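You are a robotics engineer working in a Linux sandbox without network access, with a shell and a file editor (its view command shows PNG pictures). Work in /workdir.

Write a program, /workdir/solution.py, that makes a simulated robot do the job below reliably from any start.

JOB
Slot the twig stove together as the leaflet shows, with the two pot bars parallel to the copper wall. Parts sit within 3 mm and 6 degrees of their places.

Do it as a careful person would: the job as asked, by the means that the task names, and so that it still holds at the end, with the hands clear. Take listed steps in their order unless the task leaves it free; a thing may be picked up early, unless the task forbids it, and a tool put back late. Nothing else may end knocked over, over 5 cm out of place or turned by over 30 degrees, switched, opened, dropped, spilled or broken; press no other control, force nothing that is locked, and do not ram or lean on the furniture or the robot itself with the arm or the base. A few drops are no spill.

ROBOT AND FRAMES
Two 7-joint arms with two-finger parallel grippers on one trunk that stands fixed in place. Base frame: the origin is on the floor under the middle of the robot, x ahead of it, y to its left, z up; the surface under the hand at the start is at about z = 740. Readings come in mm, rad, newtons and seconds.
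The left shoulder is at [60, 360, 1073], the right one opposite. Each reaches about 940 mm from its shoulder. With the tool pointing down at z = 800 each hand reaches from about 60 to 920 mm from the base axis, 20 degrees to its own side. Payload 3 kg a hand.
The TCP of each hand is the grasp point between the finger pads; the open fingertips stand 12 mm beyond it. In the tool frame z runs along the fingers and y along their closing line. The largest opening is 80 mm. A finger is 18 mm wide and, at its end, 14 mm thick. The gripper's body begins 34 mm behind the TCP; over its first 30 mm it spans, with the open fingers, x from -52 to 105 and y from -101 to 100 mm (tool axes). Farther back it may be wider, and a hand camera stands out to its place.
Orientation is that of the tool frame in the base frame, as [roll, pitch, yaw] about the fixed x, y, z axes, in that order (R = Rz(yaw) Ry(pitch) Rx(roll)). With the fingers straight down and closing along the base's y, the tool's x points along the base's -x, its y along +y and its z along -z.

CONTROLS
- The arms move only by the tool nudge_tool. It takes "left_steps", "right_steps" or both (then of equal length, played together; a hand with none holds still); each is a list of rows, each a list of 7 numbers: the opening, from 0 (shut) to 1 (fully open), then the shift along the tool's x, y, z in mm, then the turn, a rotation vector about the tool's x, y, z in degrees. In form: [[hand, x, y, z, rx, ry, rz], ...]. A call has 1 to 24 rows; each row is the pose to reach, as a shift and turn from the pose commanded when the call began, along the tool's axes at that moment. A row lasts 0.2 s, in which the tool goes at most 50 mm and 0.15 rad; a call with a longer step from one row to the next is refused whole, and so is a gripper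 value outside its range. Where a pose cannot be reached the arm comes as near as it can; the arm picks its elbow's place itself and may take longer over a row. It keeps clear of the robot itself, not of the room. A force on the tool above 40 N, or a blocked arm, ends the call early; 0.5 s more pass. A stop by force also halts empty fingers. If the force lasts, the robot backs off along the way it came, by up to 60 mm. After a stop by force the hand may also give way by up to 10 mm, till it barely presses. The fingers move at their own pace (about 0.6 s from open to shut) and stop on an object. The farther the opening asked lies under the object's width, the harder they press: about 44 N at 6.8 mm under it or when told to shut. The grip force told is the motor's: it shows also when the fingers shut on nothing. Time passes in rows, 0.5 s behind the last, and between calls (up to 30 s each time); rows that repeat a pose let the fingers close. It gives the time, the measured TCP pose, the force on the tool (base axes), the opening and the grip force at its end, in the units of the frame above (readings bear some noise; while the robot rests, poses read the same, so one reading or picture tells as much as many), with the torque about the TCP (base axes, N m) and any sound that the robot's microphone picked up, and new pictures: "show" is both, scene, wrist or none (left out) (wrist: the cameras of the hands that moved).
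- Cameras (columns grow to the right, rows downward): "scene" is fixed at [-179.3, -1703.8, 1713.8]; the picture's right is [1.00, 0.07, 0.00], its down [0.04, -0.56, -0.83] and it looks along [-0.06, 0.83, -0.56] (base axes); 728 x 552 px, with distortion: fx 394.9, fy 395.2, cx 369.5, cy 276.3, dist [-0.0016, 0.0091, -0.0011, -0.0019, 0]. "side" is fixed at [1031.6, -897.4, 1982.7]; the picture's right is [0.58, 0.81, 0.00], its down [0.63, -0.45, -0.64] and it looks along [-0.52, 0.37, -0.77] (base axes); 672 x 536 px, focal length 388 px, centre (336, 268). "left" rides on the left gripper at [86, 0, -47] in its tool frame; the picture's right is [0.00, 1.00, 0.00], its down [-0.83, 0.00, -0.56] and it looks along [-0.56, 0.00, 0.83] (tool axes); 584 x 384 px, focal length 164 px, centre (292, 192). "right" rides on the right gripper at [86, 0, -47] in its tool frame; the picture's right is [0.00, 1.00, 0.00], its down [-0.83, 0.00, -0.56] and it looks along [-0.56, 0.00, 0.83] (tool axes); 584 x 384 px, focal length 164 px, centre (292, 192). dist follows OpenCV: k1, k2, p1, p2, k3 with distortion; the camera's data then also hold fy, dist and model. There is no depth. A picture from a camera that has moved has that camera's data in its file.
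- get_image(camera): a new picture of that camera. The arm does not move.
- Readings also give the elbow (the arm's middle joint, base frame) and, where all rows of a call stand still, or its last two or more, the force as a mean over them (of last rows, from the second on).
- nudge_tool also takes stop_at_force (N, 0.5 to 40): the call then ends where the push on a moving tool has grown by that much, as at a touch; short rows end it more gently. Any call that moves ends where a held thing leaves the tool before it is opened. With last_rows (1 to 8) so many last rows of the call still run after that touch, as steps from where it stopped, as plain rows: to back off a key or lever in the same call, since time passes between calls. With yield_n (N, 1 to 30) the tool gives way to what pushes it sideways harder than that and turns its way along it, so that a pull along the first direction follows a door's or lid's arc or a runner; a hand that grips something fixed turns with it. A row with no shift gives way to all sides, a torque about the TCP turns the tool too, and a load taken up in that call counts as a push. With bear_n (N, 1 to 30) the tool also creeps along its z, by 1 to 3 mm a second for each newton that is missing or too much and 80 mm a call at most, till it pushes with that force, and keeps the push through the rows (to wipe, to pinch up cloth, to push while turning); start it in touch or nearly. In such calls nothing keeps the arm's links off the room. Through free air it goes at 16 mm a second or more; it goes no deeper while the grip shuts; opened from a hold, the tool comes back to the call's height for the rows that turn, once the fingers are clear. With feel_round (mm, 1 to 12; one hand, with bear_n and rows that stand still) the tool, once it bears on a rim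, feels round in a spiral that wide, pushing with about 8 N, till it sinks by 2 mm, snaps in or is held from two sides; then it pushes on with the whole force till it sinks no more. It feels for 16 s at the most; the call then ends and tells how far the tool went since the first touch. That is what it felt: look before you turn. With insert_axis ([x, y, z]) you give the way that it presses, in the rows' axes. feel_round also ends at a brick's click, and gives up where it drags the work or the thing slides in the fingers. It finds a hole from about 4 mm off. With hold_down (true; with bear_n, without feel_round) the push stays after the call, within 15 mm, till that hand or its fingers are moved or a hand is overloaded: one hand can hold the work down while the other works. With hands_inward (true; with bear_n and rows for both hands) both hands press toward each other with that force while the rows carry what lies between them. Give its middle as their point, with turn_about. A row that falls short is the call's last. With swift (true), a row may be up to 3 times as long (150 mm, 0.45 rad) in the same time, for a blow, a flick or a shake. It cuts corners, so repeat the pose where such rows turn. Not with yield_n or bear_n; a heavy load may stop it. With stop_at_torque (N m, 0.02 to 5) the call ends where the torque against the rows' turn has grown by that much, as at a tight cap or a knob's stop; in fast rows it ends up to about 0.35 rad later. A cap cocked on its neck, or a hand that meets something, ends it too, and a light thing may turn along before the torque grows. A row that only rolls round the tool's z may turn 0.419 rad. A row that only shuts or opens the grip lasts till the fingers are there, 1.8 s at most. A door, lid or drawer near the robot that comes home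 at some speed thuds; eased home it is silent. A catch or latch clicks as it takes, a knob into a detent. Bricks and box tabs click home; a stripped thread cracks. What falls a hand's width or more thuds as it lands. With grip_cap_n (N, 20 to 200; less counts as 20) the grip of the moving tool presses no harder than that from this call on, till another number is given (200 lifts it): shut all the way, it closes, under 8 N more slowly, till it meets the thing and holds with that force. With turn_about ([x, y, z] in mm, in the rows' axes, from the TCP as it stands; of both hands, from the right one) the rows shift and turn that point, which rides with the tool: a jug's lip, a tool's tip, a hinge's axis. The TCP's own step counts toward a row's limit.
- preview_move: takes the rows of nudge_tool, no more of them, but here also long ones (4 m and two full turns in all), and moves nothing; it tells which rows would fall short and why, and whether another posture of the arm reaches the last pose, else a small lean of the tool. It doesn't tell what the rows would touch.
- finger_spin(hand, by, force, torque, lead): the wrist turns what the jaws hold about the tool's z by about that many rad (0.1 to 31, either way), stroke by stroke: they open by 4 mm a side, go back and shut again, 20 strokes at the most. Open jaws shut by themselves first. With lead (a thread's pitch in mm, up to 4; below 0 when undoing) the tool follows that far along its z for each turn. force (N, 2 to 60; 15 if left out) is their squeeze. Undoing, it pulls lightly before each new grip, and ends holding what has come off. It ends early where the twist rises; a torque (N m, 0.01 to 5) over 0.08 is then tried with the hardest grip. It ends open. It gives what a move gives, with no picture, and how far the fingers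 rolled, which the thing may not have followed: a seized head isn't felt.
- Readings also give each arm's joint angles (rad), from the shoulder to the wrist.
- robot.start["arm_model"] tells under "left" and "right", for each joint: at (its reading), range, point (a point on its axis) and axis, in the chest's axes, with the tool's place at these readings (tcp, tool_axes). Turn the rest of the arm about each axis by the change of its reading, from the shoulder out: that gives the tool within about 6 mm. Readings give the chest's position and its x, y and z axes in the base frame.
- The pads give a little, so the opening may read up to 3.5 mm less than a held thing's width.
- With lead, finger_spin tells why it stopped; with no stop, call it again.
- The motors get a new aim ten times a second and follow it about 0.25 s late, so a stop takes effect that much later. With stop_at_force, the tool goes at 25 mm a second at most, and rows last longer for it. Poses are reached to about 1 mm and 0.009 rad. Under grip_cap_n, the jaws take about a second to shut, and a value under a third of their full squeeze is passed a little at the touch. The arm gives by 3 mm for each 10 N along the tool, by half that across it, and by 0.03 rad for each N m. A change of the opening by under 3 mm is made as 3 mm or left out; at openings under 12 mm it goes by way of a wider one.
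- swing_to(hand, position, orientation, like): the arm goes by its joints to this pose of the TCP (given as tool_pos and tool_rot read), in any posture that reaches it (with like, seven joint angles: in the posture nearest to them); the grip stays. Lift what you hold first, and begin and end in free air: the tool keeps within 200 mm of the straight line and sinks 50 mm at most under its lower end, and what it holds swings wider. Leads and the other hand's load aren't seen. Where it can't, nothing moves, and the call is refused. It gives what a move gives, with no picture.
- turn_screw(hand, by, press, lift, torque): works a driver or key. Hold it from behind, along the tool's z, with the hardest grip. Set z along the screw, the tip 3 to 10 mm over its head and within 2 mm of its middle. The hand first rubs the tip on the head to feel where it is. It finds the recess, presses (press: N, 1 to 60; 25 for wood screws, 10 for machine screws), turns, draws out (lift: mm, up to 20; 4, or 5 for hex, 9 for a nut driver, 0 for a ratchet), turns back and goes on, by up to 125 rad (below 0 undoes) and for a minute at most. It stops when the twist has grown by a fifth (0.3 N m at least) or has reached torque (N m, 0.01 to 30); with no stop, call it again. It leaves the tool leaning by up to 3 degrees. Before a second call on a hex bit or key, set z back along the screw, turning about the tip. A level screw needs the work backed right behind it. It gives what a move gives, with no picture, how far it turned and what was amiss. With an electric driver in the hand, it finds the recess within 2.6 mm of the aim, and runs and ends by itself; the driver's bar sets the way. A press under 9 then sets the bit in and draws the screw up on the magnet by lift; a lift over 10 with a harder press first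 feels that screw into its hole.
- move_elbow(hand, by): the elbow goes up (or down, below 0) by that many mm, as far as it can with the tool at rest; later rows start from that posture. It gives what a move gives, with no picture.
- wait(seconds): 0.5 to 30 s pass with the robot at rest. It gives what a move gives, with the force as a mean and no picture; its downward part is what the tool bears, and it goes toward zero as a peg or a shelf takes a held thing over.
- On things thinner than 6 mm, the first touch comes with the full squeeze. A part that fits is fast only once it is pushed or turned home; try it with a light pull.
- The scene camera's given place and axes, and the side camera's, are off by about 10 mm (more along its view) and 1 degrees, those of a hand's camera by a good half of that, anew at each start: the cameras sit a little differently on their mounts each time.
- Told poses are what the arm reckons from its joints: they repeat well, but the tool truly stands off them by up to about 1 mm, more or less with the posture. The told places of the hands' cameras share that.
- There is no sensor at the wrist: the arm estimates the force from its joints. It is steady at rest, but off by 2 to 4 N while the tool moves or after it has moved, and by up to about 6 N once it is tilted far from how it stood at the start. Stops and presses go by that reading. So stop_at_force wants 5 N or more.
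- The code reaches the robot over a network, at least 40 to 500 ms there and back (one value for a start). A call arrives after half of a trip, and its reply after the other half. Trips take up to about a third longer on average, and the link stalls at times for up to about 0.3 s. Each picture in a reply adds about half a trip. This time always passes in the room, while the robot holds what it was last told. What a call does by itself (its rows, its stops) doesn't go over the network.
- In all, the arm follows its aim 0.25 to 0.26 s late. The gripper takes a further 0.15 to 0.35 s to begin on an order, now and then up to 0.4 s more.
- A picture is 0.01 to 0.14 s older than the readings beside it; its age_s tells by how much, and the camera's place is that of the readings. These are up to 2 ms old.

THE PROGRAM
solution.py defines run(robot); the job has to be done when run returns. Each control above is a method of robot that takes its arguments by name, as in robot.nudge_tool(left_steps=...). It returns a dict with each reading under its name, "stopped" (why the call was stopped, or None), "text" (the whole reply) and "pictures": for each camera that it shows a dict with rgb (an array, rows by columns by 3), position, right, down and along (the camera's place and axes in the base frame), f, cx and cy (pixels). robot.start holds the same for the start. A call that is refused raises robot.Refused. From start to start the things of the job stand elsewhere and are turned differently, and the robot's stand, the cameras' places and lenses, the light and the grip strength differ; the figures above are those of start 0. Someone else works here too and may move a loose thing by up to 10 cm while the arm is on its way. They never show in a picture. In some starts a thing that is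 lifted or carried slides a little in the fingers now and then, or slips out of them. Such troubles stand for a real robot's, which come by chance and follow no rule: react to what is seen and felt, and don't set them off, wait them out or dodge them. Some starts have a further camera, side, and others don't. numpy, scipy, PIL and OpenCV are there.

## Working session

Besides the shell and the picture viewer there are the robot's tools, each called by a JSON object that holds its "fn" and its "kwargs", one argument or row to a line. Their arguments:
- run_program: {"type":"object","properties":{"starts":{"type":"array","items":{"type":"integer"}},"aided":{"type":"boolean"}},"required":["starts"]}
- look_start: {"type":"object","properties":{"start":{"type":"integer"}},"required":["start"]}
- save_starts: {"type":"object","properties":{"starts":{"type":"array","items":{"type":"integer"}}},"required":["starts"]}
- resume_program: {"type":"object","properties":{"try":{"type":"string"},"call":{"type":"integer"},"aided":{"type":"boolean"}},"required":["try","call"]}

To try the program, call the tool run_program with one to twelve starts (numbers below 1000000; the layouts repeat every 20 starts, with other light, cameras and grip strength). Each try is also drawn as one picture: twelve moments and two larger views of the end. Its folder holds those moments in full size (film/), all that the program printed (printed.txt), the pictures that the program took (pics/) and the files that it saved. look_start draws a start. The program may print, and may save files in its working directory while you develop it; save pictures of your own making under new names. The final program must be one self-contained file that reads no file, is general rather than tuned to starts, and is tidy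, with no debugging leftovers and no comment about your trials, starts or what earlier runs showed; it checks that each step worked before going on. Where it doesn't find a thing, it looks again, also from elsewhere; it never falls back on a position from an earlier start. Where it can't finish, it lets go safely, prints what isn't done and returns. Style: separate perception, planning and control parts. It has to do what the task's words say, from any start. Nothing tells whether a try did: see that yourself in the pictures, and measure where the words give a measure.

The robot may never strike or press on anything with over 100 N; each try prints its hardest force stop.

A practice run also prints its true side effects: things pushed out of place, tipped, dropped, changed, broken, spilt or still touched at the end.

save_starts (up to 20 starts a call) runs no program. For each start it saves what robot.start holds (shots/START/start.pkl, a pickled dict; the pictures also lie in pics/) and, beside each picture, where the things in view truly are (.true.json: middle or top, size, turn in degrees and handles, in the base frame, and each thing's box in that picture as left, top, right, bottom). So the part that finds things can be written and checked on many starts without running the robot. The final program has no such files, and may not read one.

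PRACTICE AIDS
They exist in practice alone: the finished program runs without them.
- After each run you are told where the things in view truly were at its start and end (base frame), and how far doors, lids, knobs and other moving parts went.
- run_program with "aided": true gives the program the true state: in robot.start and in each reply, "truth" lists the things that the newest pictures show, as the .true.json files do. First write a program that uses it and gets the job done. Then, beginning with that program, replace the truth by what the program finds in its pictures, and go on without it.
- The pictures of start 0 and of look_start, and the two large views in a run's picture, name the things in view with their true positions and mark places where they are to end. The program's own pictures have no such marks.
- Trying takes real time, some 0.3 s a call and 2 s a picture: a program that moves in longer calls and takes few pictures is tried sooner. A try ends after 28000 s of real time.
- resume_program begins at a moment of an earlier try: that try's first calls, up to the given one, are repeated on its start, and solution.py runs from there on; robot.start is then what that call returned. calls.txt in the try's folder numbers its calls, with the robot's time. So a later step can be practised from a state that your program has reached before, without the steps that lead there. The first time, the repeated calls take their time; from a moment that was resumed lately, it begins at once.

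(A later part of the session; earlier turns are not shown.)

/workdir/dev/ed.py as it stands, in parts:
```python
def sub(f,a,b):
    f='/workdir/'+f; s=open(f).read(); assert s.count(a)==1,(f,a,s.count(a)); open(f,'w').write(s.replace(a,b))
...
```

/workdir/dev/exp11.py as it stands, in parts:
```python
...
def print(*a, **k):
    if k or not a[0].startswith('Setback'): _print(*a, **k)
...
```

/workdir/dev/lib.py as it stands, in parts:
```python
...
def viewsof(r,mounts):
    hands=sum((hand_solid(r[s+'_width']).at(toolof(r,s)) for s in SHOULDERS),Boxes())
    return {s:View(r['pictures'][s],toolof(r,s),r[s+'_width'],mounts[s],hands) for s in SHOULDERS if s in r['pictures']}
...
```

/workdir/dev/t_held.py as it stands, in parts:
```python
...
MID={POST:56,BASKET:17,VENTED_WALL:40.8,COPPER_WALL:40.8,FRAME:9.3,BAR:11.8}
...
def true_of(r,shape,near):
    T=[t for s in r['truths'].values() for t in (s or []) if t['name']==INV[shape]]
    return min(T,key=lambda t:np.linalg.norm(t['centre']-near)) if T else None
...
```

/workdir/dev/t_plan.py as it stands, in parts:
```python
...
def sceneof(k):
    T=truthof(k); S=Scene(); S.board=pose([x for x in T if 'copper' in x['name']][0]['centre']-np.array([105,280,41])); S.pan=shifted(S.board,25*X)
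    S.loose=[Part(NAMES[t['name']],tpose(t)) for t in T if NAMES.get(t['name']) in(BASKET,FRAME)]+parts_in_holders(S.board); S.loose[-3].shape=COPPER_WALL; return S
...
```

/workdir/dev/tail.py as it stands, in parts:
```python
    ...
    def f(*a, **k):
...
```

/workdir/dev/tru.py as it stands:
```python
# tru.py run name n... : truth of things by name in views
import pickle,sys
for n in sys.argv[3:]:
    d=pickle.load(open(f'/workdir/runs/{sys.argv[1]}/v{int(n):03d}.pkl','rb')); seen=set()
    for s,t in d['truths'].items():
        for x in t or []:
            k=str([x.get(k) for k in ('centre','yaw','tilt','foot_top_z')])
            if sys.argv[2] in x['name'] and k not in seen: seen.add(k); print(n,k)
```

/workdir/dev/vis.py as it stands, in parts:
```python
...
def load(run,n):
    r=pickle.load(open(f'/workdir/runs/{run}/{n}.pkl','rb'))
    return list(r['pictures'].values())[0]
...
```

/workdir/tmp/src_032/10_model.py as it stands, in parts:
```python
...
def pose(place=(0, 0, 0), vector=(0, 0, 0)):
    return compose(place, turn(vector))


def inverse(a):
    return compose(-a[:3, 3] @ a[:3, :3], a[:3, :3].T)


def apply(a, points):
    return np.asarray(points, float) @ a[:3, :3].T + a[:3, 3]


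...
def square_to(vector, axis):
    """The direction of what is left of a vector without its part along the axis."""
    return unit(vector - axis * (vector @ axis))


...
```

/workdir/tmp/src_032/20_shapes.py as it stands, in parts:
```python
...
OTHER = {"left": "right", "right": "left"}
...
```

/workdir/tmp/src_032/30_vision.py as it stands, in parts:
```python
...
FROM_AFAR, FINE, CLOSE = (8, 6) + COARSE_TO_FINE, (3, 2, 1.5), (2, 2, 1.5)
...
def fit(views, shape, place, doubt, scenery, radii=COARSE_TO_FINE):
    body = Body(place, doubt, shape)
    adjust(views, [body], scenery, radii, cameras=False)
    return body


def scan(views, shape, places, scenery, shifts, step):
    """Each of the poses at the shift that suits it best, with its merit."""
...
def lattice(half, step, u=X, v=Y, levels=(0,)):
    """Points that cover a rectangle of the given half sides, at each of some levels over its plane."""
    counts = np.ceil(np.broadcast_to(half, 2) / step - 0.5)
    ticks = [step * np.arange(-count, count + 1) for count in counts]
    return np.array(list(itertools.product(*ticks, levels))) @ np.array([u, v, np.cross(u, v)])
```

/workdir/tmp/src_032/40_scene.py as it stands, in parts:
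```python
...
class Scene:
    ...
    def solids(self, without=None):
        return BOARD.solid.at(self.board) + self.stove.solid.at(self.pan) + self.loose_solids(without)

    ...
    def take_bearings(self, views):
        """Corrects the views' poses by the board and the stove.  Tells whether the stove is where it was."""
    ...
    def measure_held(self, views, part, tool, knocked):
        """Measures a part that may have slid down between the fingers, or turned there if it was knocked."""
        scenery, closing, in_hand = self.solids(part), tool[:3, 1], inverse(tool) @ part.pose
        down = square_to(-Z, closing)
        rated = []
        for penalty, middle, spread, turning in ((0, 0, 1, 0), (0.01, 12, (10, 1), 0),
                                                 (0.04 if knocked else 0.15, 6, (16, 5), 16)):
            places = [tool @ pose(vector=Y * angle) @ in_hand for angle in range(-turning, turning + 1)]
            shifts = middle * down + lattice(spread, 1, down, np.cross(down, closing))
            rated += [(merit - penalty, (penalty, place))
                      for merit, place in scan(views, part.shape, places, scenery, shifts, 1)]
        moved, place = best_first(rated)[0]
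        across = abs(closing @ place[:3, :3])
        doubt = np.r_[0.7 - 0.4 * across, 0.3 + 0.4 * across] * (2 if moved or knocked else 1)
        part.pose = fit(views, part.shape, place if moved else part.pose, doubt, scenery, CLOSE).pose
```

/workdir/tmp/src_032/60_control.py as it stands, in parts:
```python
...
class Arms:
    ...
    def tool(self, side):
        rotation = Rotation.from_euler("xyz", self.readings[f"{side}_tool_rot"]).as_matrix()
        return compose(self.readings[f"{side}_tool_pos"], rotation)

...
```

```bash
cd /workdir && python dev/tru.py 033_start160 copper 37 38 39 40 52 53 54 55 68; ls dev; ls runs/033_start160/pics | sed -n '60,80p'
```

```text
37 [[756.0, 307.0, 761.0], -101.0, 98, [749.0, 773.0]]
38 [[756.0, 307.0, 761.0], -101.0, 98, [749.0, 773.0]]
39 [[699.0, 61.0, 928.0], -90.0, 180, [887.0, 969.0]]
40 [[700.0, 54.0, 914.0], -90.0, 173, [867.0, 960.0]]
40 [[700.0, 54.0, 914.0], -90.0, 173, [868.0, 960.0]]
52 [[756.0, 295.0, 760.0], -85.0, 99, [749.0, 772.0]]
53 [[756.0, 295.0, 760.0], -85.0, 99, [749.0, 772.0]]
54 [[700.0, 56.0, 927.0], -90.0, 180, [886.0, 967.0]]
55 [[701.0, 53.0, 912.0], -90.0, 175, [867.0, 958.0]]
55 [[701.0, 53.0, 912.0], -90.0, 174, [867.0, 958.0]]
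68 [[710.0, 297.0, 790.0], -90.0, 176, [749.0, 830.0]]
base.py
build.sh
chk.py
drops.py
ed.py
elb.py
exp1.py
exp10.py
exp11.py
exp12.py
exp13.py
exp2.py
exp3.py
exp4.py
exp5.py
exp6.py
exp7.py
exp8.py
exp9.py
fit003.pkl
fit003b.pkl
ik.py
lib.py
meas.py
meas2.py
shorts.py
show.py
showf.py
showp.py
showt.py
stat.py
sum.py
t1.py
t_board.py
t_elbow.py
t_evid.py
t_exam.py
t_find.py
t_find2.py
t_find3.py
t_find4.py
t_grid.py
t_hand.py
t_held.py
t_high.py
t_lying.py
t_pan.py
t_pan2.py
t_pin.py
t_plan.py
t_slide.py
t_slot.py
t_survey.py
t_tip.py
t_wall.py
tail.py
tr.sh
tr2.py
tru.py
tune.py
unused.py
vis.py
077_left.png
085_left.json
085_left.png
086_right.json
086_right.png
095_left.json
095_left.png
096_right.json
096_right.png
098_left.json
098_left.png
099_right.json
099_right.png
107_left.json
107_left.png
108_right.json
108_right.png
113_right.json
113_right.png
114_left.json
114_left.png
```

```bash
cd /workdir && cat dev/t_held.py; echo ------; cat dev/t_find4.py; echo ------; cat dev/base.py; echo -----; sed -n '/^def scan/,$p' src/30_vision.py; grep -n "def lattice" -A8 src/*.py
```

```text
import sys; sys.path.insert(0,'/workdir/dev')
from show import *
MID={POST:56,BASKET:17,VENTED_WALL:40.8,COPPER_WALL:40.8,FRAME:9.3,BAR:11.8}
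INV={v:k for k,v in NAMES.items()}
def cases(pat):
    for d in sorted(glob.glob(f'/workdir/runs/{pat}')):
        for f in sorted(glob.glob(d+'/v*.pkl')):
            r=L(f)
            if r['state']['carried']: yield f,r
def true_of(r,shape,near):
    T=[t for s in r['truths'].values() for t in (s or []) if t['name']==INV[shape]]
    return min(T,key=lambda t:np.linalg.norm(t['centre']-near)) if T else None
if __name__=='__main__':
  n=0;prev=None
  for f,r in cases(sys.argv[1]):
    side,i,grip=r['state']['carried']; s=sceneof(r); part=s.loose[i]; tool=toolof(r,side)
    nom=apply(tool@inverse(grip),[0,0,MID[part.shape]]); t=true_of(r,part.shape,nom)
    first=np.allclose(r['state']['in_hand'],inverse(grip)); n+=first
    d=t['centre']-nom
    if np.linalg.norm(d-(0 if first else prev))>2: print(f[18:],'FIRST' if first else '     ',part.shape.name,d,'tilt',t['tilt'],'tooltilt',round(np.degrees(np.arccos(-tool[2,2]))))
    prev=d
  print(n,'carries')
------
from t_held import *
from multiprocessing import Pool
def one(a):
    d,ns,k,t=a; rs=[L(d+f'/v{n:03d}.pkl') for n in ns]; s=sceneof(rs[-1]); part=s.loose[rs[-1]['state']['astray']]
    if not s.free_holders(part): return None
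    V=[v for r in rs for v in viewsof(r,s.mounts).values()]
    s.take_bearings(V)
    sc=s.single_out(V,part); sh=part.shape
    for v in V: v.wipe_grain()
    err=lambda p: np.linalg.norm(apply(p,[0,0,MID[sh]])-t['centre'])
    b=max((fit(V,sh,p,IN_A_SLOT,sc) for p in s.free_holders(part)),key=lambda b:b.support)
    return sh.name, err(b.pose)<3, round(b.support,2), int(b.in_view), round(err(b.pose)), f'{d[14:]}:{ns[0]}'
if __name__=='__main__':
    R=[r for r in Pool(2).map(one,L('/workdir/tmp/drops.pkl')) if r]
    for n in sorted({r[0] for r in R}):
        print(n,'true ',sorted((float(r[2]),r[3]) for r in R if r[0]==n and r[1]))
        print(n,'false',sorted((float(r[2]),r[3],r[4],r[5]) for r in R if r[0]==n and not r[1] and r[2]>.4))
------
import numpy as np, pickle, os, sys
from scipy.spatial.transform import Rotation as Rot
DOWN=np.diag([-1.,1.,-1.])
def Rz(a): return Rot.from_euler('z',a,degrees=True).as_matrix()
def Ry(a): return Rot.from_euler('y',a,degrees=True).as_matrix()
def Rx(a): return Rot.from_euler('x',a,degrees=True).as_matrix()
CAM=np.array([86.,0,-47.])
class Arm:
    def __init__(s,robot,side):
        s.r=robot; s.side=side; s.last=robot.start; s.sync(); s.open=s.last[side+'_width']/80
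        s.open=min(1,s.open)
    def meas(s):
        return np.array(s.last[s.side+'_tool_pos'],float),Rot.from_euler('xyz',s.last[s.side+'_tool_rot']).as_matrix()
    def sync(s): s.p,s.R=s.meas()
    def move(s,p,R=None,op=None,step=40,hold=1,**kw):
        p=np.array(p,float); R=s.R if R is None else R
        if op is not None: s.open=op
        d=s.R.T@(p-s.p); rv=Rot.from_matrix(s.R.T@R).as_rotvec()
        n=max(1,int(np.ceil(max(np.linalg.norm(d)/step,np.linalg.norm(rv)/0.14))))
        if n+hold>24:
            s.move(s.p+(p-s.p)/2,s.R@Rot.from_rotvec(rv/2).as_matrix(),step=step,hold=0,**kw)
            return s.move(p,R,step=step,hold=hold,**kw)
        rows=[[s.open,*(d*k/n),*np.degrees(rv*k/n)] for k in list(range(1,n+1))+[n]*hold]
        rows=[[float(v) for v in r] for r in rows]
        s.last=s.r.nudge_tool(**{s.side+'_steps':rows},**kw)
        if s.last['stopped']:
            print('STOP',s.last['stopped']); s.sync()
        else: s.p,s.R=p,R
        return s.last
    def cam_to(s,c,R): return s.move(np.array(c)-R@CAM,R)
    def pic(s,name,cam=None):
        r=s.r.get_image(camera=cam or s.side)
        pickle.dump(r,open(name+'.pkl','wb'))
        return r
-----
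def scan(views, shape, places, scenery, shifts, step):
    """Each of the poses at the shift that suits it best, with its merit."""
    for place in places:
        sums, counts = zip(*(view.rate_shifts(shape, place, scenery, shifts, step) for view in views))
        if sum(counts):
            merits = sum(sums) / (sum(counts) + 30)
            yield merits.max(), shifted(place, shifts[merits.argmax()])


def slid_to_fit(views, shape, place, scenery, reach, turning):
    """The pose, slid and turned on the level within these bounds to where it suits the pictures best."""
    turned = [leaning(place, Z * yaw) for yaw in range(-turning, turning + 1, 2)]
    return next(iter(best_first(scan(views, shape, turned, scenery, lattice(reach, 1.5), 1.5))), place)


def best_first(rated):
    return [item for _, item in sorted(rated, key=lambda pair: -pair[0])]


def lattice(half, step, u=X, v=Y, levels=(0,)):
    """Points that cover a rectangle of the given half sides, at each of some levels over its plane."""
    counts = np.ceil(np.broadcast_to(half, 2) / step - 0.5)
    ticks = [step * np.arange(-count, count + 1) for count in counts]
    return np.array(list(itertools.product(*ticks, levels))) @ np.array([u, v, np.cross(u, v)])


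src/30_vision.py:263:def lattice(half, step, u=X, v=Y, levels=(0,)):
src/30_vision.py-264-    """Points that cover a rectangle of the given half sides, at each of some levels over its plane."""
src/30_vision.py-265-    counts = np.ceil(np.broadcast_to(half, 2) / step - 0.5)
src/30_vision.py-266-    ticks = [step * np.arange(-count, count + 1) for count in counts]
src/30_vision.py-267-    return np.array(list(itertools.product(*ticks, levels))) @ np.array([u, v, np.cross(u, v)])
src/30_vision.py-268-
src/30_vision.py-269-
```

```bash
cd /workdir && cat dev/show.py | head -60; sed -n '1,235p' src/30_vision.py
```

```text
# usage: show.py rundir n1 n2 ... : both hand pictures of those views, cropped around the stove
import sys; sys.path.insert(0,'/workdir/dev')
from lib import *
def sceneof(r):
    st=r['state']; s=Scene(); s.mounts={k:Body(m,CERTAIN) for k,m in st['mounts'].items()}
    s.board,s.pan=st['board'],st['pan']; SH={x.name:x for x in NAMES.values()}
    s.loose=[Part(SH[n],p) for n,p in st['loose']]; seats=[x for st_ in leaflet_steps() for x in st_]
    s.filled=[seats[i] for i in st['filled']]; return s
if __name__=='__main__':
    ims=[]
    for n in sys.argv[2:]:
        r=L(f'/workdir/runs/{sys.argv[1]}/v{int(n):03d}.pkl'); s=sceneof(r); V=viewsof(r,s.mounts)
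        for k,v in V.items(): ims.append(draw(v,[],box=s.pan[:3,3]+80*Z,sc=3,size=(240,200)))
    grid(ims,'/workdir/tmp/show.png',2) if False else cv2.imwrite('/workdir/tmp/show.png',np.vstack([np.hstack(ims[i:i+2]) for i in range(0,len(ims),2)]))
# =============================================================================
# Perception: fitting shapes to the edges in pictures
# =============================================================================

# How far a pose may be off, along and about its own axes.
CERTAIN = (1e-3,) * 6
AS_TOLD = (0.7, 0.7, 0.7, 0.12, 0.12, 0.12)
AS_MOUNTED = (6, 6, 6, 0.7, 0.7, 0.7)
LYING_FLAT = (3, 3, 0.2, 0.1, 0.1, 2)
IN_A_SLOT = (0.8, 0.8, 1, 1.5, 1.5, 1)
ANYHOW = (3, 3, 3, 5, 5, 5)

COARSE_TO_FINE = (6, 4, 2.5, 1.5)    # px, how far from the model an edge is sought
FROM_AFAR, FINE, CLOSE = (8, 6) + COARSE_TO_FINE, (3, 2, 1.5), (2, 2, 1.5)
DIRECTIONS = 8


def sample(image, pixels):
    return cv2.remap(image, np.float32(pixels), None, cv2.INTER_CUBIC)


class Body:
    """Something with a pose that pictures may correct."""

    def __init__(self, place, doubt, shape=None):
        self.prior = self.pose = place
        self.doubt = np.array(doubt, float)
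        self.shape = shape
        self.in_view = 0.0    # points of its outline that the last pictures should show; far ones count less
        self.support = 0.0    # the share of them that they do show

    @property
    def solid(self):
        return self.shape.solid.at(self.pose)


class Trace(NamedTuple):
    """A shape's edge points as a view should show them."""
    points: np.ndarray
    pixels: np.ndarray
    normals: np.ndarray
    depths: np.ndarray
    outline: np.ndarray    # whether the point stands against something other than the shape itself

    def only(self, chosen):
        return Trace(*(values[chosen] for values in self))

    def crowding(self):
        """How far a parallel edge is where the picture blurs the two into one.  The outline wins."""
        a, b = cKDTree(self.pixels).query_pairs(7, output_type="ndarray").T
        a, b = np.r_[a, b], np.r_[b, a]
        alignment = np.sum(self.normals[a] * self.normals[b], axis=1, keepdims=True)
        across = (self.normals[a] + alignment * self.normals[b]) / 2
        apart = abs(np.sum((self.pixels[a] - self.pixels[b]) * across, axis=1))
        apart *= (apart < 3) & (abs(alignment[:, 0]) > 0.97)
        result = np.zeros(len(self.pixels))
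        np.maximum.at(result, a, apart * np.where(self.outline[a], 0.3, np.where(self.outline[b], 10, 1)))
        return result


class View:
    """A hand camera's picture, with the pose that it was taken from."""

    def __init__(self, picture, tool, opening, mount, hands):
        self.tool, self.mount, self.hands = Body(tool, AS_TOLD, finger_pads(opening)), mount, hands.grown(2.5)
        self.focal = picture["f"]
        self.centre = np.array([picture["cx"], picture["cy"]]) - 0.5
        self.image = cv2.GaussianBlur(np.float32(picture["rgb"]), (0, 0), 0.6)
        self.size = np.array(self.image.shape[1::-1])
        self.slopes = [cv2.Sobel(self.image, -1, *order, scale=1 / 8) for order in ((1, 0), (0, 1))]
        self.faintest = max(1.5, 3 * np.median(np.linalg.norm(self.slopes[0], axis=2)))
        self.unexplained = np.ones(self.image.shape[:2], np.float32)
        self.edge_maps = {}

    @property
    def camera(self):
        return self.tool.pose @ self.mount.pose

    def as_told(self, place):
        """A pose in the room, as this camera's arm would reckon it."""
        return self.tool.prior @ inverse(self.tool.pose) @ place

    def project(self, points):
        local = apply(inverse(self.camera), points)
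        depths = np.maximum(local[..., 2], 1e-3)
        return local[..., :2] * (self.focal / depths)[..., None] + self.centre, depths

    def shows(self, points, solids):
        pixels, depths = self.project(points)
        shown = (depths > 25) & np.all((pixels > 5) & (pixels < self.size - 6), axis=1)
        shown[shown] = ~solids.hide(self.camera[:3, 3], points[shown])
        return shown

    def trace(self, shape, place, scenery, stride=1):
        solid, eye = shape.solid.at(place), self.camera[:3, 3]
        in_the_way = scenery if shape is self.tool.shape else scenery + solid + self.hands
        shown = stride * np.flatnonzero(self.shows(apply(place, shape.points[::stride]), in_the_way))
        points, tangents = apply(place, shape.points[shown]), shape.tangents[shown] @ place[:3, :3].T
        pixels, depths = self.project(points)
        ways = self.project(points + tangents)[0] - pixels
        lengths = np.linalg.norm(ways, axis=1) + 1e-9
        aside = np.cross(points - eye, tangents)
        aside *= 0.5 / (np.linalg.norm(aside, axis=1, keepdims=True) + 1e-9)
        backed = [solid.hide(eye, eye + 5 * (points + s * aside - eye), 0.1) for s in SIGNS]
        trace = Trace(shape.points[shown], pixels, ways[:, ::-1] * (1, -1) / lengths[:, None], depths,
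                      ~np.all(backed, axis=0))
        return trace.only(lengths * depths > 0.25 * self.focal)

    def discount(self, known):
        """Marks the edges of the known things, which are no evidence of anything else."""
        trace = self.trace(known, pose(), Boxes())
        halves = 5 * trace.normals[:, ::-1] * (1, -1) * (self.focal / trace.depths)[:, None]
        strokes = np.int32(16 * np.stack([trace.pixels - halves, trace.pixels + halves], axis=1))
        self.unexplained = cv2.polylines(np.ones_like(self.unexplained), list(strokes), False, 0, 2, shift=4)
        self.edge_maps = {}

    def keep_edges(self, mask):
        self.slopes, self.edge_maps = [slope * mask[..., None] for slope in self.slopes], {}

    def wipe_grain(self):
        """Takes out the edges that are as faint as the wood's grain."""
        contrast = np.linalg.norm(np.hypot(*self.slopes), axis=2) / (np.linalg.norm(self.image, axis=2) + 10)
        self.keep_edges(cv2.dilate(np.uint8(contrast > 0.04), None))

    def wipe_beyond(self, place):
        """Takes out the edges that are seen beyond the pose's y axis, on the side of its x."""
        normal = np.cross(place[:3, 3] - self.camera[:3, 3], place[:3, 1]) @ self.camera[:3, :3]
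        pixels = np.indices(self.size).T - self.centre
        self.keep_edges(pixels @ normal[:2] + self.focal * normal[2] < 0)

    def seek_edges(self, trace, radius):
        """The offset and strength of the best edge along each normal; strength 0 where there is none."""
        if not len(trace.pixels):
            return np.zeros((2, 0))
        steps = np.arange(-radius - 0.5, radius + 0.6, 0.5)
        grid = trace.pixels[:, None] + steps[:, None] * trace.normals[:, None]
        dx, dy = (sample(slope, grid) for slope in self.slopes)
        nx, ny = np.float32(trace.normals.T[:, :, None, None])
        across, along = np.linalg.norm(dx * nx + dy * ny, axis=2), np.linalg.norm(dy * nx - dx * ny, axis=2)
        before, here, after = across[:, :-2], across[:, 1:-1], across[:, 2:]
        peaks = (here >= before) & (here > after) & (here > np.maximum(self.faintest, 1.5 * along[:, 1:-1]))
        merit = peaks * np.sqrt(here) * np.exp(-(steps[1:-1] / radius) ** 2)
        best = np.arange(len(merit)), merit.argmax(1)
        bend = np.minimum(before[best] - 2 * here[best] + after[best], -1e-6)
        return steps[best[1] + 1] + 0.25 * (before[best] - after[best]) / bend, here[best] * peaks[best]

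    def edge_map(self, slack):
        """For each direction and pixel, how much more than by chance an edge lies within the slack."""
        if slack not in self.edge_maps:
            channel = np.hypot(*self.slopes).argmax(2)[..., None]
            dx, dy = (np.take_along_axis(slope, channel, 2)[..., 0] / self.faintest for slope in self.slopes)
            edges = cv2.Canny(np.int16(100 * dx), np.int16(100 * dy), 100, 200, L2gradient=True) * self.unexplained > 0
            maps = []
            for angle in np.arange(DIRECTIONS) * np.pi / DIRECTIONS:
                facing = abs(dx * np.cos(angle) + dy * np.sin(angle)) > 0.92 * np.hypot(dx, dy)
                away = cv2.distanceTransform(np.uint8(~(edges & facing)), cv2.DIST_L2, 3)
                near = np.exp(-np.minimum(away / slack, 5) ** 2)
                maps.append(near - cv2.blur(near, (8 * slack + 9,) * 2) / 2)
            self.edge_maps[slack] = np.pad(np.array(maps)[:, 1:-1, 1:-1], ((0, 0), (1, 1), (1, 1)))
        return self.edge_maps[slack]

    def rate_shifts(self, shape, place, scenery, shifts, step):
        """How well the shape's outline meets the picture's edges at each shift: a sum and its count."""
        trace = self.trace(shape, place, scenery, len(shape.points) // 300 + 1)
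        trace = trace.only(trace.outline | (step < 2))
        if not len(trace.points):
            return 0, 0
        slack = int(np.clip(np.ceil(0.7 * step * self.focal / trace.depths.mean()), 1, 8))
        facing = np.rint(np.arctan2(*trace.normals.T[::-1]) / np.pi * DIRECTIONS).astype(int) % DIRECTIONS
        x, y, z = (np.float32(apply(inverse(self.camera) @ place, trace.points).T[:, None])
                   + np.float32((shifts @ self.camera[:3, :3]).T[..., None]))
        zoom = np.float32(self.focal) / np.maximum(z, 1)
        columns, rows = (np.clip(values * zoom + float(middle + 0.5), 0, int(size - 1)).astype(int)
                         for values, middle, size in zip((x, y), self.centre, self.size))
        return self.edge_map(slack)[facing, rows, columns].sum(1), len(facing)


class Match:
    """A body's edge points, each paired with the edge that a view shows near it."""

    def __init__(self, view, body, scenery, radius):
        self.view, self.body, self.radius = view, body, radius
        trace = view.trace(body.shape, body.pose, scenery)
        offsets, strengths = view.seek_edges(trace, radius)
        found = (strengths > 0) & (trace.outline | (radius <= FINE[0]))
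        columns, rows = np.rint(trace.pixels).astype(int).T
        see_through = body.shape.pierced * (unit(view.camera[:3, 3] - body.pose[:3, 3]) @ body.pose[:3, 1]) ** 2
        telling = (np.maximum(trace.outline, see_through) * view.unexplained[rows, columns]
                   * np.minimum(1, view.focal / trace.depths))
        self.in_view, self.confirmed = telling.sum(), telling @ (found & (abs(offsets) < 1))
        self.trace = trace.only(found)
        self.targets = self.trace.pixels + offsets[found, None] * self.trace.normals
        self.variances = (0.2 + (view.faintest / strengths[found]) ** 2 + trace.crowding()[found] ** 2
                          + (0.4 * view.focal / self.trace.depths) ** 2)

    def linearised(self):
        """Residuals, their weights, and their slopes by the poses of body, tool and mount."""
        view, camera, normals = self.view, self.view.camera, self.trace.normals
        points = apply(self.body.pose, self.trace.points)
        pixels, depths = view.project(points)
        residuals = np.sum((pixels - self.targets) * normals, axis=1)
        pulls = np.c_[view.focal * normals, np.sum((view.centre - pixels) * normals, axis=1)]
        pulls = pulls / depths[:, None] @ camera[:3, :3].T
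        slopes = [sign * part @ frame[:3, :3]
                  for sign, frame in ((1, self.body.pose), (-1, view.tool.pose), (-1, camera))
                  for part in (pulls, np.radians(np.cross(points - frame[:3, 3], pulls)))]
        weights = 1 / (self.variances + (3 * residuals / self.radius) ** 2)
        return residuals, weights, np.hstack(slopes)


def adjust(views, bodies, scenery, radii, cameras=True):
    """Corrects the bodies and the cameras' poses, each within its doubt, till the edges agree."""
    unknowns = list(dict.fromkeys(bodies + [body for view in views if cameras for body in (view.tool, view.mount)]))
    columns = {body: np.arange(6) + 6 * k for k, body in enumerate(unknowns)}
    stiffness = np.concatenate([body.doubt for body in unknowns]) ** -2.0
    for radius in radii:
        matches = [Match(view, view.tool, Boxes(), min(radius, 2.5)) for view in views if cameras]
        for body in bodies:
            others = sum((other.solid for other in bodies if other is not body), scenery)
            matches += [Match(view, body, others, radius) for view in views]
        for _ in range(3):
            normal = np.diag(stiffness)
            pull = stiffness * np.concatenate([as_six(inverse(body.prior) @ body.pose) for body in unknowns])
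            for match in matches:
                residuals, weights, slopes = match.linearised()
                own = np.concatenate([columns[body] for body in (match.body, match.view.tool, match.view.mount)
                                      if body in columns])
                slopes = slopes[:, :len(own)]
                np.add.at(normal, np.ix_(own, own), slopes.T * weights @ slopes)
                np.add.at(pull, own, slopes.T @ (weights * residuals))
            for body, step in zip(unknowns, np.linalg.solve(normal, -pull).reshape(-1, 6)):
                body.pose = body.pose @ as_pose(step)
    for body in bodies:
        body.in_view = sum(match.in_view for match in matches if match.body is body)
        body.support = sum(match.confirmed for match in matches if match.body is body) / (body.in_view + 6)
```

```bash
cd /workdir && cat > /tmp/e.py <<'EOF'
import sys; sys.path.insert(0,'/workdir/dev')
from ed import *
sub('src/40_scene.py','''        rated = []
        for penalty, middle, spread, turning in ((0, 0, 1, 0), (0.01, 12, (10, 1), 0),
                                                 (0.04 if knocked else 0.15, 6, (16, 5), 16)):''',
'''        rated, unlikely = [], 0.04 if knocked else 0.15
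        for penalty, middle, spread, turning in ((0, 0, 1, 0), (0.01, 12, (10, 1), 0),
                                                 (unlikely, 6, (16, 5), 16), (unlikely, 0, (5, 36), 4)):''')
EOF
cat dev/ed.py; python /tmp/e.py; dev/build.sh; cat dev/lib.py | head -50
```

```text
def sub(f,a,b):
    f='/workdir/'+f; s=open(f).read(); assert s.count(a)==1,(f,a,s.count(a)); open(f,'w').write(s.replace(a,b))
def between(f,a,b,new):
    f='/workdir/'+f; s=open(f).read(); assert s.count(a)==1,(f,a,s.count(a)); i=s.index(a); j=s.index(b,i) if b else len(s); open(f,'w').write(s[:i]+new+s[j:])
2067 solution.py
import glob,pickle,time,json,sys,os
for _f in sorted(glob.glob('/workdir/src/[1-8]*.py')): exec(compile(open(_f).read(),_f,'exec'))
np.set_printoptions(precision=2,suppress=True,linewidth=200)
from vis import grid
NAMES={'black fire basket':BASKET,'grooved corner post':POST,'vented stove wall':VENTED_WALL,'copper feed wall':COPPER_WALL,'black top frame':FRAME,'pot bar':BAR,'square ash pan':PAN,'twig stove board':BOARD}
def L(f): return pickle.load(open(f,'rb'))
def toolof(r,s): return compose(r[s+'_tool_pos'],Rotation.from_euler('xyz',r[s+'_tool_rot']).as_matrix())
def viewsof(r,mounts):
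    hands=sum((hand_solid(r[s+'_width']).at(toolof(r,s)) for s in SHOULDERS),Boxes())
    return {s:View(r['pictures'][s],toolof(r,s),r[s+'_width'],mounts[s],hands) for s in SHOULDERS if s in r['pictures']}
def truthof(k):
    T={}
    for f in glob.glob(f'/workdir/shots/{k}/pics/*.true.json'):
        t=json.load(open(f)); t=t if isinstance(t,list) else t['things']
        for x in t: T[x['name'],tuple(x['centre'])]=x
    return list(T.values())
def draw(view,bodies,scenery=Boxes(),box=None,sc=2,size=(300,220)):
    sol=sum((b.solid for b in bodies),scenery)
    if box is None: box=(0,0,584,384)
    elif len(box)==3:
        c=np.clip(view.project(np.array(box))[0]-np.array(size)/2,0,np.array([584,384])-size).astype(int); box=(*c,*(c+size))
    im=cv2.resize((255*(np.clip(view.image[box[1]:box[3],box[0]:box[2],::-1],0,255)/255)**.65).astype('u1'),None,fx=sc,fy=sc,interpolation=cv2.INTER_CUBIC)
    for b in bodies:
        t=view.trace(b.shape,b.pose,sol)
        o,s=view.seek_edges(t,1.5)
        for u,ok,ol in zip(t.pixels,(s>0)&(abs(o)<1),t.outline):
            x,y=np.round((u-box[:2]+.5)*sc-.5).astype(int)
            cv2.circle(im,(int(x),int(y)),1,((0,255,0) if ok else (0,0,255)) if ol else ((255,200,0) if ok else (255,0,255)),-1)
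    return im
```

```bash
cd /workdir && cat > dev/t_wide.py <<'EOF'
from t_held import *
from multiprocessing import Pool
def one(f):
    r=L(f)
    if not r['state']['carried'] or not any(r['truths'].values()): return None
    side,i,grip=r['state']['carried']; s=sceneof(r); part=s.loose[i]
    V=viewsof(r,s.mounts)
    if len(V)<2: return None
    V=[V[side],V[OTHER[side]]]
    s.take_bearings(V); tool=V[0].tool.pose
    out=[]
    for kn in (False,True):
        part.pose=tool@r['state']['in_hand']; t0=time.process_time()
        s.measure_held(V,part,tool,kn); dt=time.process_time()-t0
        m=apply(part.pose,[0,0,MID[part.shape]]); t=true_of(r,part.shape,m)
        if t is None: return None
        out.append(np.linalg.norm(m-t['centre']))
    return f[14:],part.shape.name,*np.round(out,1),round(dt,2)
if __name__=='__main__':
    F=[f for p in sys.argv[1:] for f in sorted(glob.glob(f'/workdir/runs/{p}/v*.pkl'))]
    R=[x for x in Pool(2).map(one,F) if x]
    for x in R:
        if max(x[2:4])>2.2: print(x)
    print(len(R),np.mean([x[2:] for x in R],0))
EOF
cd dev && time python t_wide.py '033_start*' | sed 's/np.float64//g'
```

```text
('033_start160/v046.pkl', 'copper wall', (28.0), (1.2), 0.17)
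('033_start160/v048.pkl', 'copper wall', (23.7), (0.3), 0.2)
('033_start160/v061.pkl', 'copper wall', (27.7), (0.6), 0.18)
('033_start160/v065.pkl', 'copper wall', (26.0), (0.9), 0.17)
('033_start168/v010.pkl', 'corner post', (0.7), (5.9), 0.16)
('033_start169/v020.pkl', 'corner post', (1.3), (2.4), 0.16)
('033_start170/v010.pkl', 'corner post', (1.1), (6.1), 0.16)
182 [1.34 0.84 0.18]
real	1m14.317s
user	2m16.514s
sys	0m1.334s
```

```bash
cd /workdir/dev && time python t_wide.py '032_start*' '029_start*' '027_start*' | sed 's/np.float64//g'; sed -i 's/(unlikely, 0, (5, 36), 4)/(unlikely + 9, 0, (5, 36), 4)/' ../src/40_scene.py; python t_wide.py '033_start16[89]' '033_start170' '032_start*' '029_start*' '027_start*' | sed 's/np.float64//g';  sed -i 's/(unlikely + 9, 0/(unlikely, 0/' ../src/40_scene.py
```

```text
('032_start151/v010.pkl', 'corner post', (0.7), (5.6), 0.21)
('032_start152/v029.pkl', 'corner post', (0.6), (4.1), 0.21)
('032_start153/v013.pkl', 'corner post', (1.4), (6.8), 0.22)
('032_start161/v022.pkl', 'corner post', (0.8), (4.0), 0.2)
('032_start161/v038.pkl', 'copper wall', (2.6), (3.0), 0.24)
('032_start161/v039.pkl', 'copper wall', (3.2), (3.2), 0.24)
('032_start161/v053.pkl', 'pot bar', (2.3), (2.4), 0.23)
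('029_start141/v026.pkl', 'corner post', (0.8), (2.3), 0.2)
('029_start142/v013.pkl', 'corner post', (0.9), (6.2), 0.22)
('027_start121/v021.pkl', 'corner post', (0.8), (6.1), 0.17)
('027_start121/v033.pkl', 'copper wall', (2.8), (2.8), 0.22)
('027_start121/v034.pkl', 'copper wall', (2.7), (2.7), 0.2)
('027_start122/v023.pkl', 'vented wall', (2.0), (3.5), 0.12)
('027_start122/v048.pkl', 'pot bar', (3.2), (1.0), 0.19)
('027_start123/v010.pkl', 'corner post', (0.8), (5.8), 0.41)
584 [0.8  0.86 0.2 ]
('033_start169/v020.pkl', 'corner post', (1.3), (2.4), 0.17)
('033_start170/v010.pkl', 'corner post', (1.1), (6.1), 0.21)
('032_start151/v010.pkl', 'corner post', (0.7), (5.6), 0.21)
('032_start152/v029.pkl', 'corner post', (0.6), (4.1), 0.2)
('032_start153/v013.pkl', 'corner post', (1.4), (6.8), 0.21)
('032_start161/v022.pkl', 'corner post', (0.8), (4.0), 0.22)
('032_start161/v038.pkl', 'copper wall', (2.6), (3.0), 0.25)
('032_start161/v039.pkl', 'copper wall', (3.2), (3.2), 0.27)
('032_start161/v053.pkl', 'pot bar', (2.3), (2.4), 0.16)
('029_start141/v026.pkl', 'corner post', (0.8), (2.3), 0.17)
('029_start142/v013.pkl', 'corner post', (0.9), (6.2), 0.26)
('027_start121/v021.pkl', 'corner post', (0.8), (6.1), 0.28)
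('027_start121/v033.pkl', 'copper wall', (2.8), (2.8), 0.24)
('027_start121/v034.pkl', 'copper wall', (2.7), (2.7), 0.23)
('027_start122/v023.pkl', 'vented wall', (2.0), (3.5), 0.16)
('027_start122/v048.pkl', 'pot bar', (3.2), (1.0), 0.27)
('027_start123/v010.pkl', 'corner post', (0.8), (5.8), 0.2)
622 [0.81 0.88 0.22]
real	4m25.376s
user	8m11.286s
sys	0m4.333s
```

```bash
cd /workdir && cat > dev/t_wide2.py <<'EOF'
from t_held import *
from multiprocessing import Pool
def one(f):
    r=L(f)
    if not r['state']['carried'] or not any(r['truths'].values()): return None
    side,i,grip=r['state']['carried']; s=sceneof(r); part=s.loose[i]
    V=viewsof(r,s.mounts)
    if len(V)<2: return None
    views=[V[side],V[OTHER[side]]]
    s.take_bearings(views); tool=views[0].tool.pose
    part.pose=tool@r['state']['in_hand']
    scenery, closing, in_hand = s.solids(part), tool[:3, 1], inverse(tool) @ part.pose
    down = square_to(-Z, closing)
    out=[]
    for k,(middle, spread, turning) in enumerate(((0, 1, 0), (12, (10, 1), 0),(6, (16, 5), 16), (0, (5, 36), 4))):
        places = [tool @ pose(vector=Y * angle) @ in_hand for angle in range(-turning, turning + 1)]
        shifts = middle * down + lattice(spread, 1, down, np.cross(down, closing))
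        merit,place=max(scan(views, part.shape, places, scenery, shifts, 1),key=lambda x:x[0])
        across = abs(closing @ place[:3, :3])
        doubt = np.r_[0.7 - 0.4 * across, 0.3 + 0.4 * across] * 2
        b=fit(views, part.shape, place if k else part.pose, doubt, scenery, CLOSE)
        m2=max(scan(views, part.shape, [b.pose], scenery, np.zeros((1,3)), 1),key=lambda x:x[0])[0]
        m=apply(b.pose,[0,0,MID[part.shape]]); t=true_of(r,part.shape,m)
        if t is None: return None
        out.append((merit,m2,b.support,np.linalg.norm(m-t['centre']),*(m-t['centre'])))
    return f[14:],part.shape.name,np.array(out)
if __name__=='__main__':
    F=[f for p in sys.argv[1:] for f in sorted(glob.glob(f'/workdir/runs/{p}/v*.pkl'))]
    R=[x for x in Pool(2).map(one,F,8) if x]
    pickle.dump(R,open('/workdir/tmp/wide.pkl','wb')); print(len(R))
EOF
cd dev && time python t_wide2.py '033_start*' '032_start*' '029_start*' '027_start*' '024_start*' '03[01]_start*'
```

```text
1077
real	7m17.156s
user	14m13.913s
sys	0m7.475s
```

```bash
cd /workdir && cat > /tmp/a.py <<'EOF'
import pickle,numpy as np
np.set_printoptions(precision=2,suppress=True,linewidth=200)
R=pickle.load(open('/workdir/tmp/wide.pkl','rb'))
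def ev(fn,pen,show=False):
    E=[]
    for f,n,o in R:
        k=np.argmax(fn(o)-pen); E.append(o[k,3])
        if show and o[k,3]>2.5: print(f,n,k,o[:,:4].T.tolist().__repr__() if 0 else ' | '.join(str(x) for x in o[:,:4]))
    E=np.array(E); return (E>2).sum(),(E>3).sum(),round(E.mean(),3)
for name,fn in (('merit',lambda o:o[:,0]),('m2',lambda o:o[:,1]),('sup',lambda o:o[:,2]),('merit+sup',lambda o:(o[:,0]+o[:,2])/2),('m2+sup',lambda o:(o[:,1]+o[:,2])/2)):
    for u in (0.02,0.04,0.06,0.1,0.15):
        print(name,u,[ev(fn,np.array([0,p,u,u])) for p in (0.01,0.02,0.04)])
ev(lambda o:o[:,0],np.array([0,.01,.04,.04]),True)
EOF
python /tmp/a.py | sed 's/np.int64//g; s/np.float64//g'
```

```text
merit 0.02 [((33), (18), (0.896)), ((33), (18), (0.896)), ((33), (18), (0.896))]
merit 0.04 [((25), (12), (0.864)), ((25), (12), (0.864)), ((25), (12), (0.865))]
merit 0.06 [((17), (4), (0.829)), ((17), (4), (0.829)), ((17), (4), (0.829))]
merit 0.1 [((13), (2), (0.818)), ((13), (2), (0.818)), ((14), (3), (0.821))]
merit 0.15 [((18), (7), (0.914)), ((18), (7), (0.914)), ((18), (7), (0.914))]
m2 0.02 [((22), (9), (0.858)), ((22), (9), (0.858)), ((22), (9), (0.858))]
m2 0.04 [((17), (5), (0.833)), ((16), (4), (0.829)), ((15), (4), (0.829))]
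m2 0.06 [((16), (3), (0.825)), ((15), (2), (0.82)), ((14), (2), (0.82))]
m2 0.1 [((17), (4), (0.828)), ((16), (3), (0.823)), ((15), (3), (0.823))]
m2 0.15 [((17), (4), (0.825)), ((16), (3), (0.82)), ((15), (3), (0.82))]
sup 0.02 [((23), (3), (0.841)), ((21), (2), (0.829)), ((16), (2), (0.821))]
sup 0.04 [((23), (2), (0.838)), ((20), (1), (0.825)), ((14), (1), (0.814))]
sup 0.06 [((23), (2), (0.841)), ((20), (1), (0.828)), ((14), (1), (0.817))]
sup 0.1 [((24), (3), (0.844)), ((21), (2), (0.832)), ((14), (2), (0.82))]
sup 0.15 [((25), (4), (0.847)), ((22), (3), (0.834)), ((15), (3), (0.823))]
merit+sup 0.02 [((18), (3), (0.826)), ((19), (4), (0.834)), ((19), (4), (0.834))]
merit+sup 0.04 [((15), (1), (0.818)), ((14), (1), (0.817)), ((15), (2), (0.82))]
merit+sup 0.06 [((13), (1), (0.816)), ((13), (1), (0.815)), ((12), (1), (0.814))]
merit+sup 0.1 [((14), (2), (0.82)), ((14), (2), (0.819)), ((13), (2), (0.818))]
merit+sup 0.15 [((16), (4), (0.847)), ((16), (4), (0.846)), ((15), (4), (0.845))]
m2+sup 0.02 [((16), (4), (0.826)), ((16), (4), (0.828)), ((17), (4), (0.829))]
m2+sup 0.04 [((14), (1), (0.813)), ((15), (2), (0.816)), ((15), (2), (0.816))]
m2+sup 0.06 [((14), (1), (0.816)), ((13), (1), (0.814)), ((14), (2), (0.817))]
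m2+sup 0.1 [((15), (2), (0.818)), ((14), (2), (0.817)), ((14), (2), (0.817))]
m2+sup 0.15 [((16), (3), (0.822)), ((15), (3), (0.821)), ((15), (3), (0.821))]
033_start168/v010.pkl corner post 3 [0.42 0.44 0.7  0.66] | [0.38 0.36 0.62 2.07] | [0.44 0.44 0.7  0.64] | [0.46 0.42 0.66 5.86]
033_start170/v010.pkl corner post 2 [0.44 0.45 0.72 1.1 ] | [ 0.34  0.35  0.65 23.78] | [0.48 0.46 0.58 6.14] | [0.48 0.46 0.58 6.14]
032_start151/v010.pkl corner post 2 [0.41 0.43 0.7  0.71] | [0.35 0.35 0.63 2.22] | [0.46 0.44 0.61 5.56] | [0.46 0.44 0.61 5.56]
032_start152/v029.pkl corner post 2 [0.44 0.43 0.86 0.55] | [0.35 0.41 0.62 0.8 ] | [0.48 0.42 0.63 4.07] | [0.48 0.42 0.63 4.07]
032_start153/v013.pkl corner post 2 [0.42 0.42 0.78 1.39] | [0.39 0.34 0.72 1.59] | [0.48 0.41 0.58 6.79] | [0.48 0.41 0.58 6.79]
032_start161/v022.pkl corner post 2 [0.43 0.46 0.78 0.85] | [0.35 0.35 0.7  9.83] | [0.47 0.43 0.64 3.98] | [0.47 0.43 0.64 3.98]
032_start161/v038.pkl copper wall 2 [0.45 0.54 0.83 2.77] | [0.33 0.55 0.81 2.9 ] | [0.54 0.55 0.8  2.97] | [0.54 0.55 0.8  2.97]
032_start161/v039.pkl copper wall 0 [0.54 0.53 0.79 3.22] | [0.44 0.53 0.79 3.4 ] | [0.54 0.54 0.79 3.29] | [0.54 0.54 0.79 3.29]
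029_start142/v013.pkl corner post 2 [0.42 0.41 0.62 0.85] | [0.34 0.34 0.62 2.54] | [0.46 0.44 0.62 6.21] | [0.46 0.44 0.62 6.21]
027_start121/v021.pkl corner post 2 [0.36 0.36 0.66 0.83] | [ 0.34  0.34  0.61 10.15] | [0.42 0.34 0.54 6.06] | [0.42 0.34 0.54 6.06]
027_start121/v033.pkl copper wall 0 [0.55 0.58 0.85 2.8 ] | [0.41 0.59 0.84 2.81] | [0.56 0.58 0.84 2.81] | [0.56 0.58 0.84 2.81]
027_start121/v034.pkl copper wall 0 [0.58 0.58 0.83 2.74] | [0.45 0.57 0.83 2.74] | [0.58 0.58 0.83 2.8 ] | [0.58 0.58 0.83 2.8 ]
027_start122/v023.pkl vented wall 2 [0.37 0.35 0.71 2.09] | [0.33 0.32 0.69 4.43] | [0.41 0.4  0.73 3.49] | [0.4  0.39 0.73 2.63]
027_start123/v010.pkl corner post 2 [0.38 0.41 0.67 0.77] | [0.35 0.35 0.61 2.02] | [0.42 0.44 0.63 5.79] | [0.42 0.44 0.63 5.79]
024_start110/v019.pkl corner post 2 [ 0.22  0.23  0.45 12.09] | [0.36 0.3  0.69 0.92] | [0.43 0.39 0.64 4.48] | [0.36 0.41 0.57 7.75]
030_start141/v037.pkl copper wall 0 [0.54 0.53 0.85 2.63] | [0.41 0.52 0.8  2.71] | [0.54 0.53 0.84 2.69] | [0.54 0.53 0.84 2.69]
```

```bash
cd /workdir && cat > /tmp/a.py <<'EOF'
import pickle,numpy as np
np.set_printoptions(precision=2,suppress=True,linewidth=200)
R=pickle.load(open('/workdir/tmp/wide.pkl','rb'))
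D={}
for f,n,o in R:
    k=np.argmax((o[:,0]+o[:,2])/2-[0,.02,.06,.06])
    D.setdefault(n,[]).append(o[k,4:])
    if o[k,3]>1.9: print(f,n,k,o[k])
for n,v in D.items(): print(n,len(v),np.mean(v,0),np.std(v,0))
EOF
python /tmp/a.py; python dev/tru.py 032_start161 copper 37 38 39 40;  python dev/tru.py 027_start121 copper 32 33 34 35; python dev/tru.py 033_start162 copper 29 30 31 32 33
```

```text
033_start163/v020.pkl corner post 0 [ 0.51  0.44  0.75  1.94 -0.05  1.11 -1.59]
032_start151/v013.pkl corner post 1 [ 0.45  0.43  0.75  2.31 -1.53  0.08 -1.72]
032_start153/v032.pkl copper wall 0 [ 0.55  0.55  0.78  1.91  0.22 -1.49  1.18]
032_start161/v038.pkl copper wall 0 [ 0.45  0.54  0.83  2.77  2.08 -1.78  0.37]
032_start161/v039.pkl copper wall 0 [ 0.54  0.53  0.79  3.22  2.33 -2.21 -0.03]
032_start161/v053.pkl pot bar 0 [ 0.48  0.53  0.88  2.38  1.66 -1.59  0.63]
029_start136/v031.pkl copper wall 0 [ 0.53  0.54  0.86  2.01  0.39 -1.87  0.61]
029_start142/v037.pkl pot bar 0 [ 0.42  0.45  0.79  1.97 -1.19 -0.87  1.3 ]
027_start121/v033.pkl copper wall 0 [ 0.55  0.58  0.85  2.8   2.74 -0.51 -0.27]
027_start121/v034.pkl copper wall 0 [ 0.58  0.58  0.83  2.74  2.66 -0.64  0.17]
027_start122/v023.pkl vented wall 0 [ 0.37  0.35  0.71  2.09 -0.42  1.29 -1.59]
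024_start101/v033.pkl copper wall 0 [ 0.53  0.52  0.83  2.49  2.2  -1.01  0.58]
024_start101/v034.pkl copper wall 0 [ 0.55  0.55  0.87  2.5   2.44 -0.53  0.1 ]
030_start141/v037.pkl copper wall 0 [ 0.54  0.53  0.85  2.63  2.26 -1.27  0.44]
030_start141/v038.pkl copper wall 0 [ 0.49  0.51  0.84  2.36  2.02 -1.2   0.18]
031_start145/v030.pkl vented wall 1 [ 0.44  0.45  0.82  2.04 -0.32 -1.54  1.3 ]
fire basket 73 [ 0.03 -0.13  0.11] [0.46 0.52 0.42]
corner post 292 [-0.08 -0.09 -0.24] [0.49 0.44 0.43]
vented wall 391 [-0.21 -0.13  0.17] [0.41 0.5  0.42]
copper wall 115 [-0.02 -0.71  0.19] [0.76 0.54 0.38]
top frame 68 [-0.23 -0.02 -0.08] [0.43 0.48 0.4 ]
pot bar 138 [-0.42 -0.15  0.17] [0.51 0.48 0.51]
37 [[869.0, 361.0, 798.0], -90.0, 14, [758.0, 837.0]]
38 [[708.0, 75.0, 926.0], -89.0, 1, [884.0, 968.0]]
39 [[708.0, 78.0, 920.0], -89.0, 1, [878.0, 961.0]]
40 [[708.0, 78.0, 822.0], -89.0, 0, [781.0, 862.0]]
32 [[884.0, 360.0, 790.0], -90.0, 0, [749.0, 830.0]]
33 [[710.0, 82.0, 925.0], -90.0, 0, [884.0, 966.0]]
34 [[708.0, 81.0, 920.0], -89.0, 1, [879.0, 961.0]]
35 [[708.0, 82.0, 822.0], -89.0, 0, [781.0, 862.0]]
29 [[834.0, 210.0, 790.0], -90.0, 0, [749.0, 830.0]]
30 [[834.0, 210.0, 790.0], -90.0, 0, [749.0, 830.0]]
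31 [[700.0, -69.0, 927.0], -90.0, 0, [886.0, 968.0]]
32 [[700.0, -69.0, 822.0], -90.0, 0, [781.0, 862.0]]
33 [[700.0, -69.0, 822.0], -90.0, 0, [781.0, 862.0]]
```

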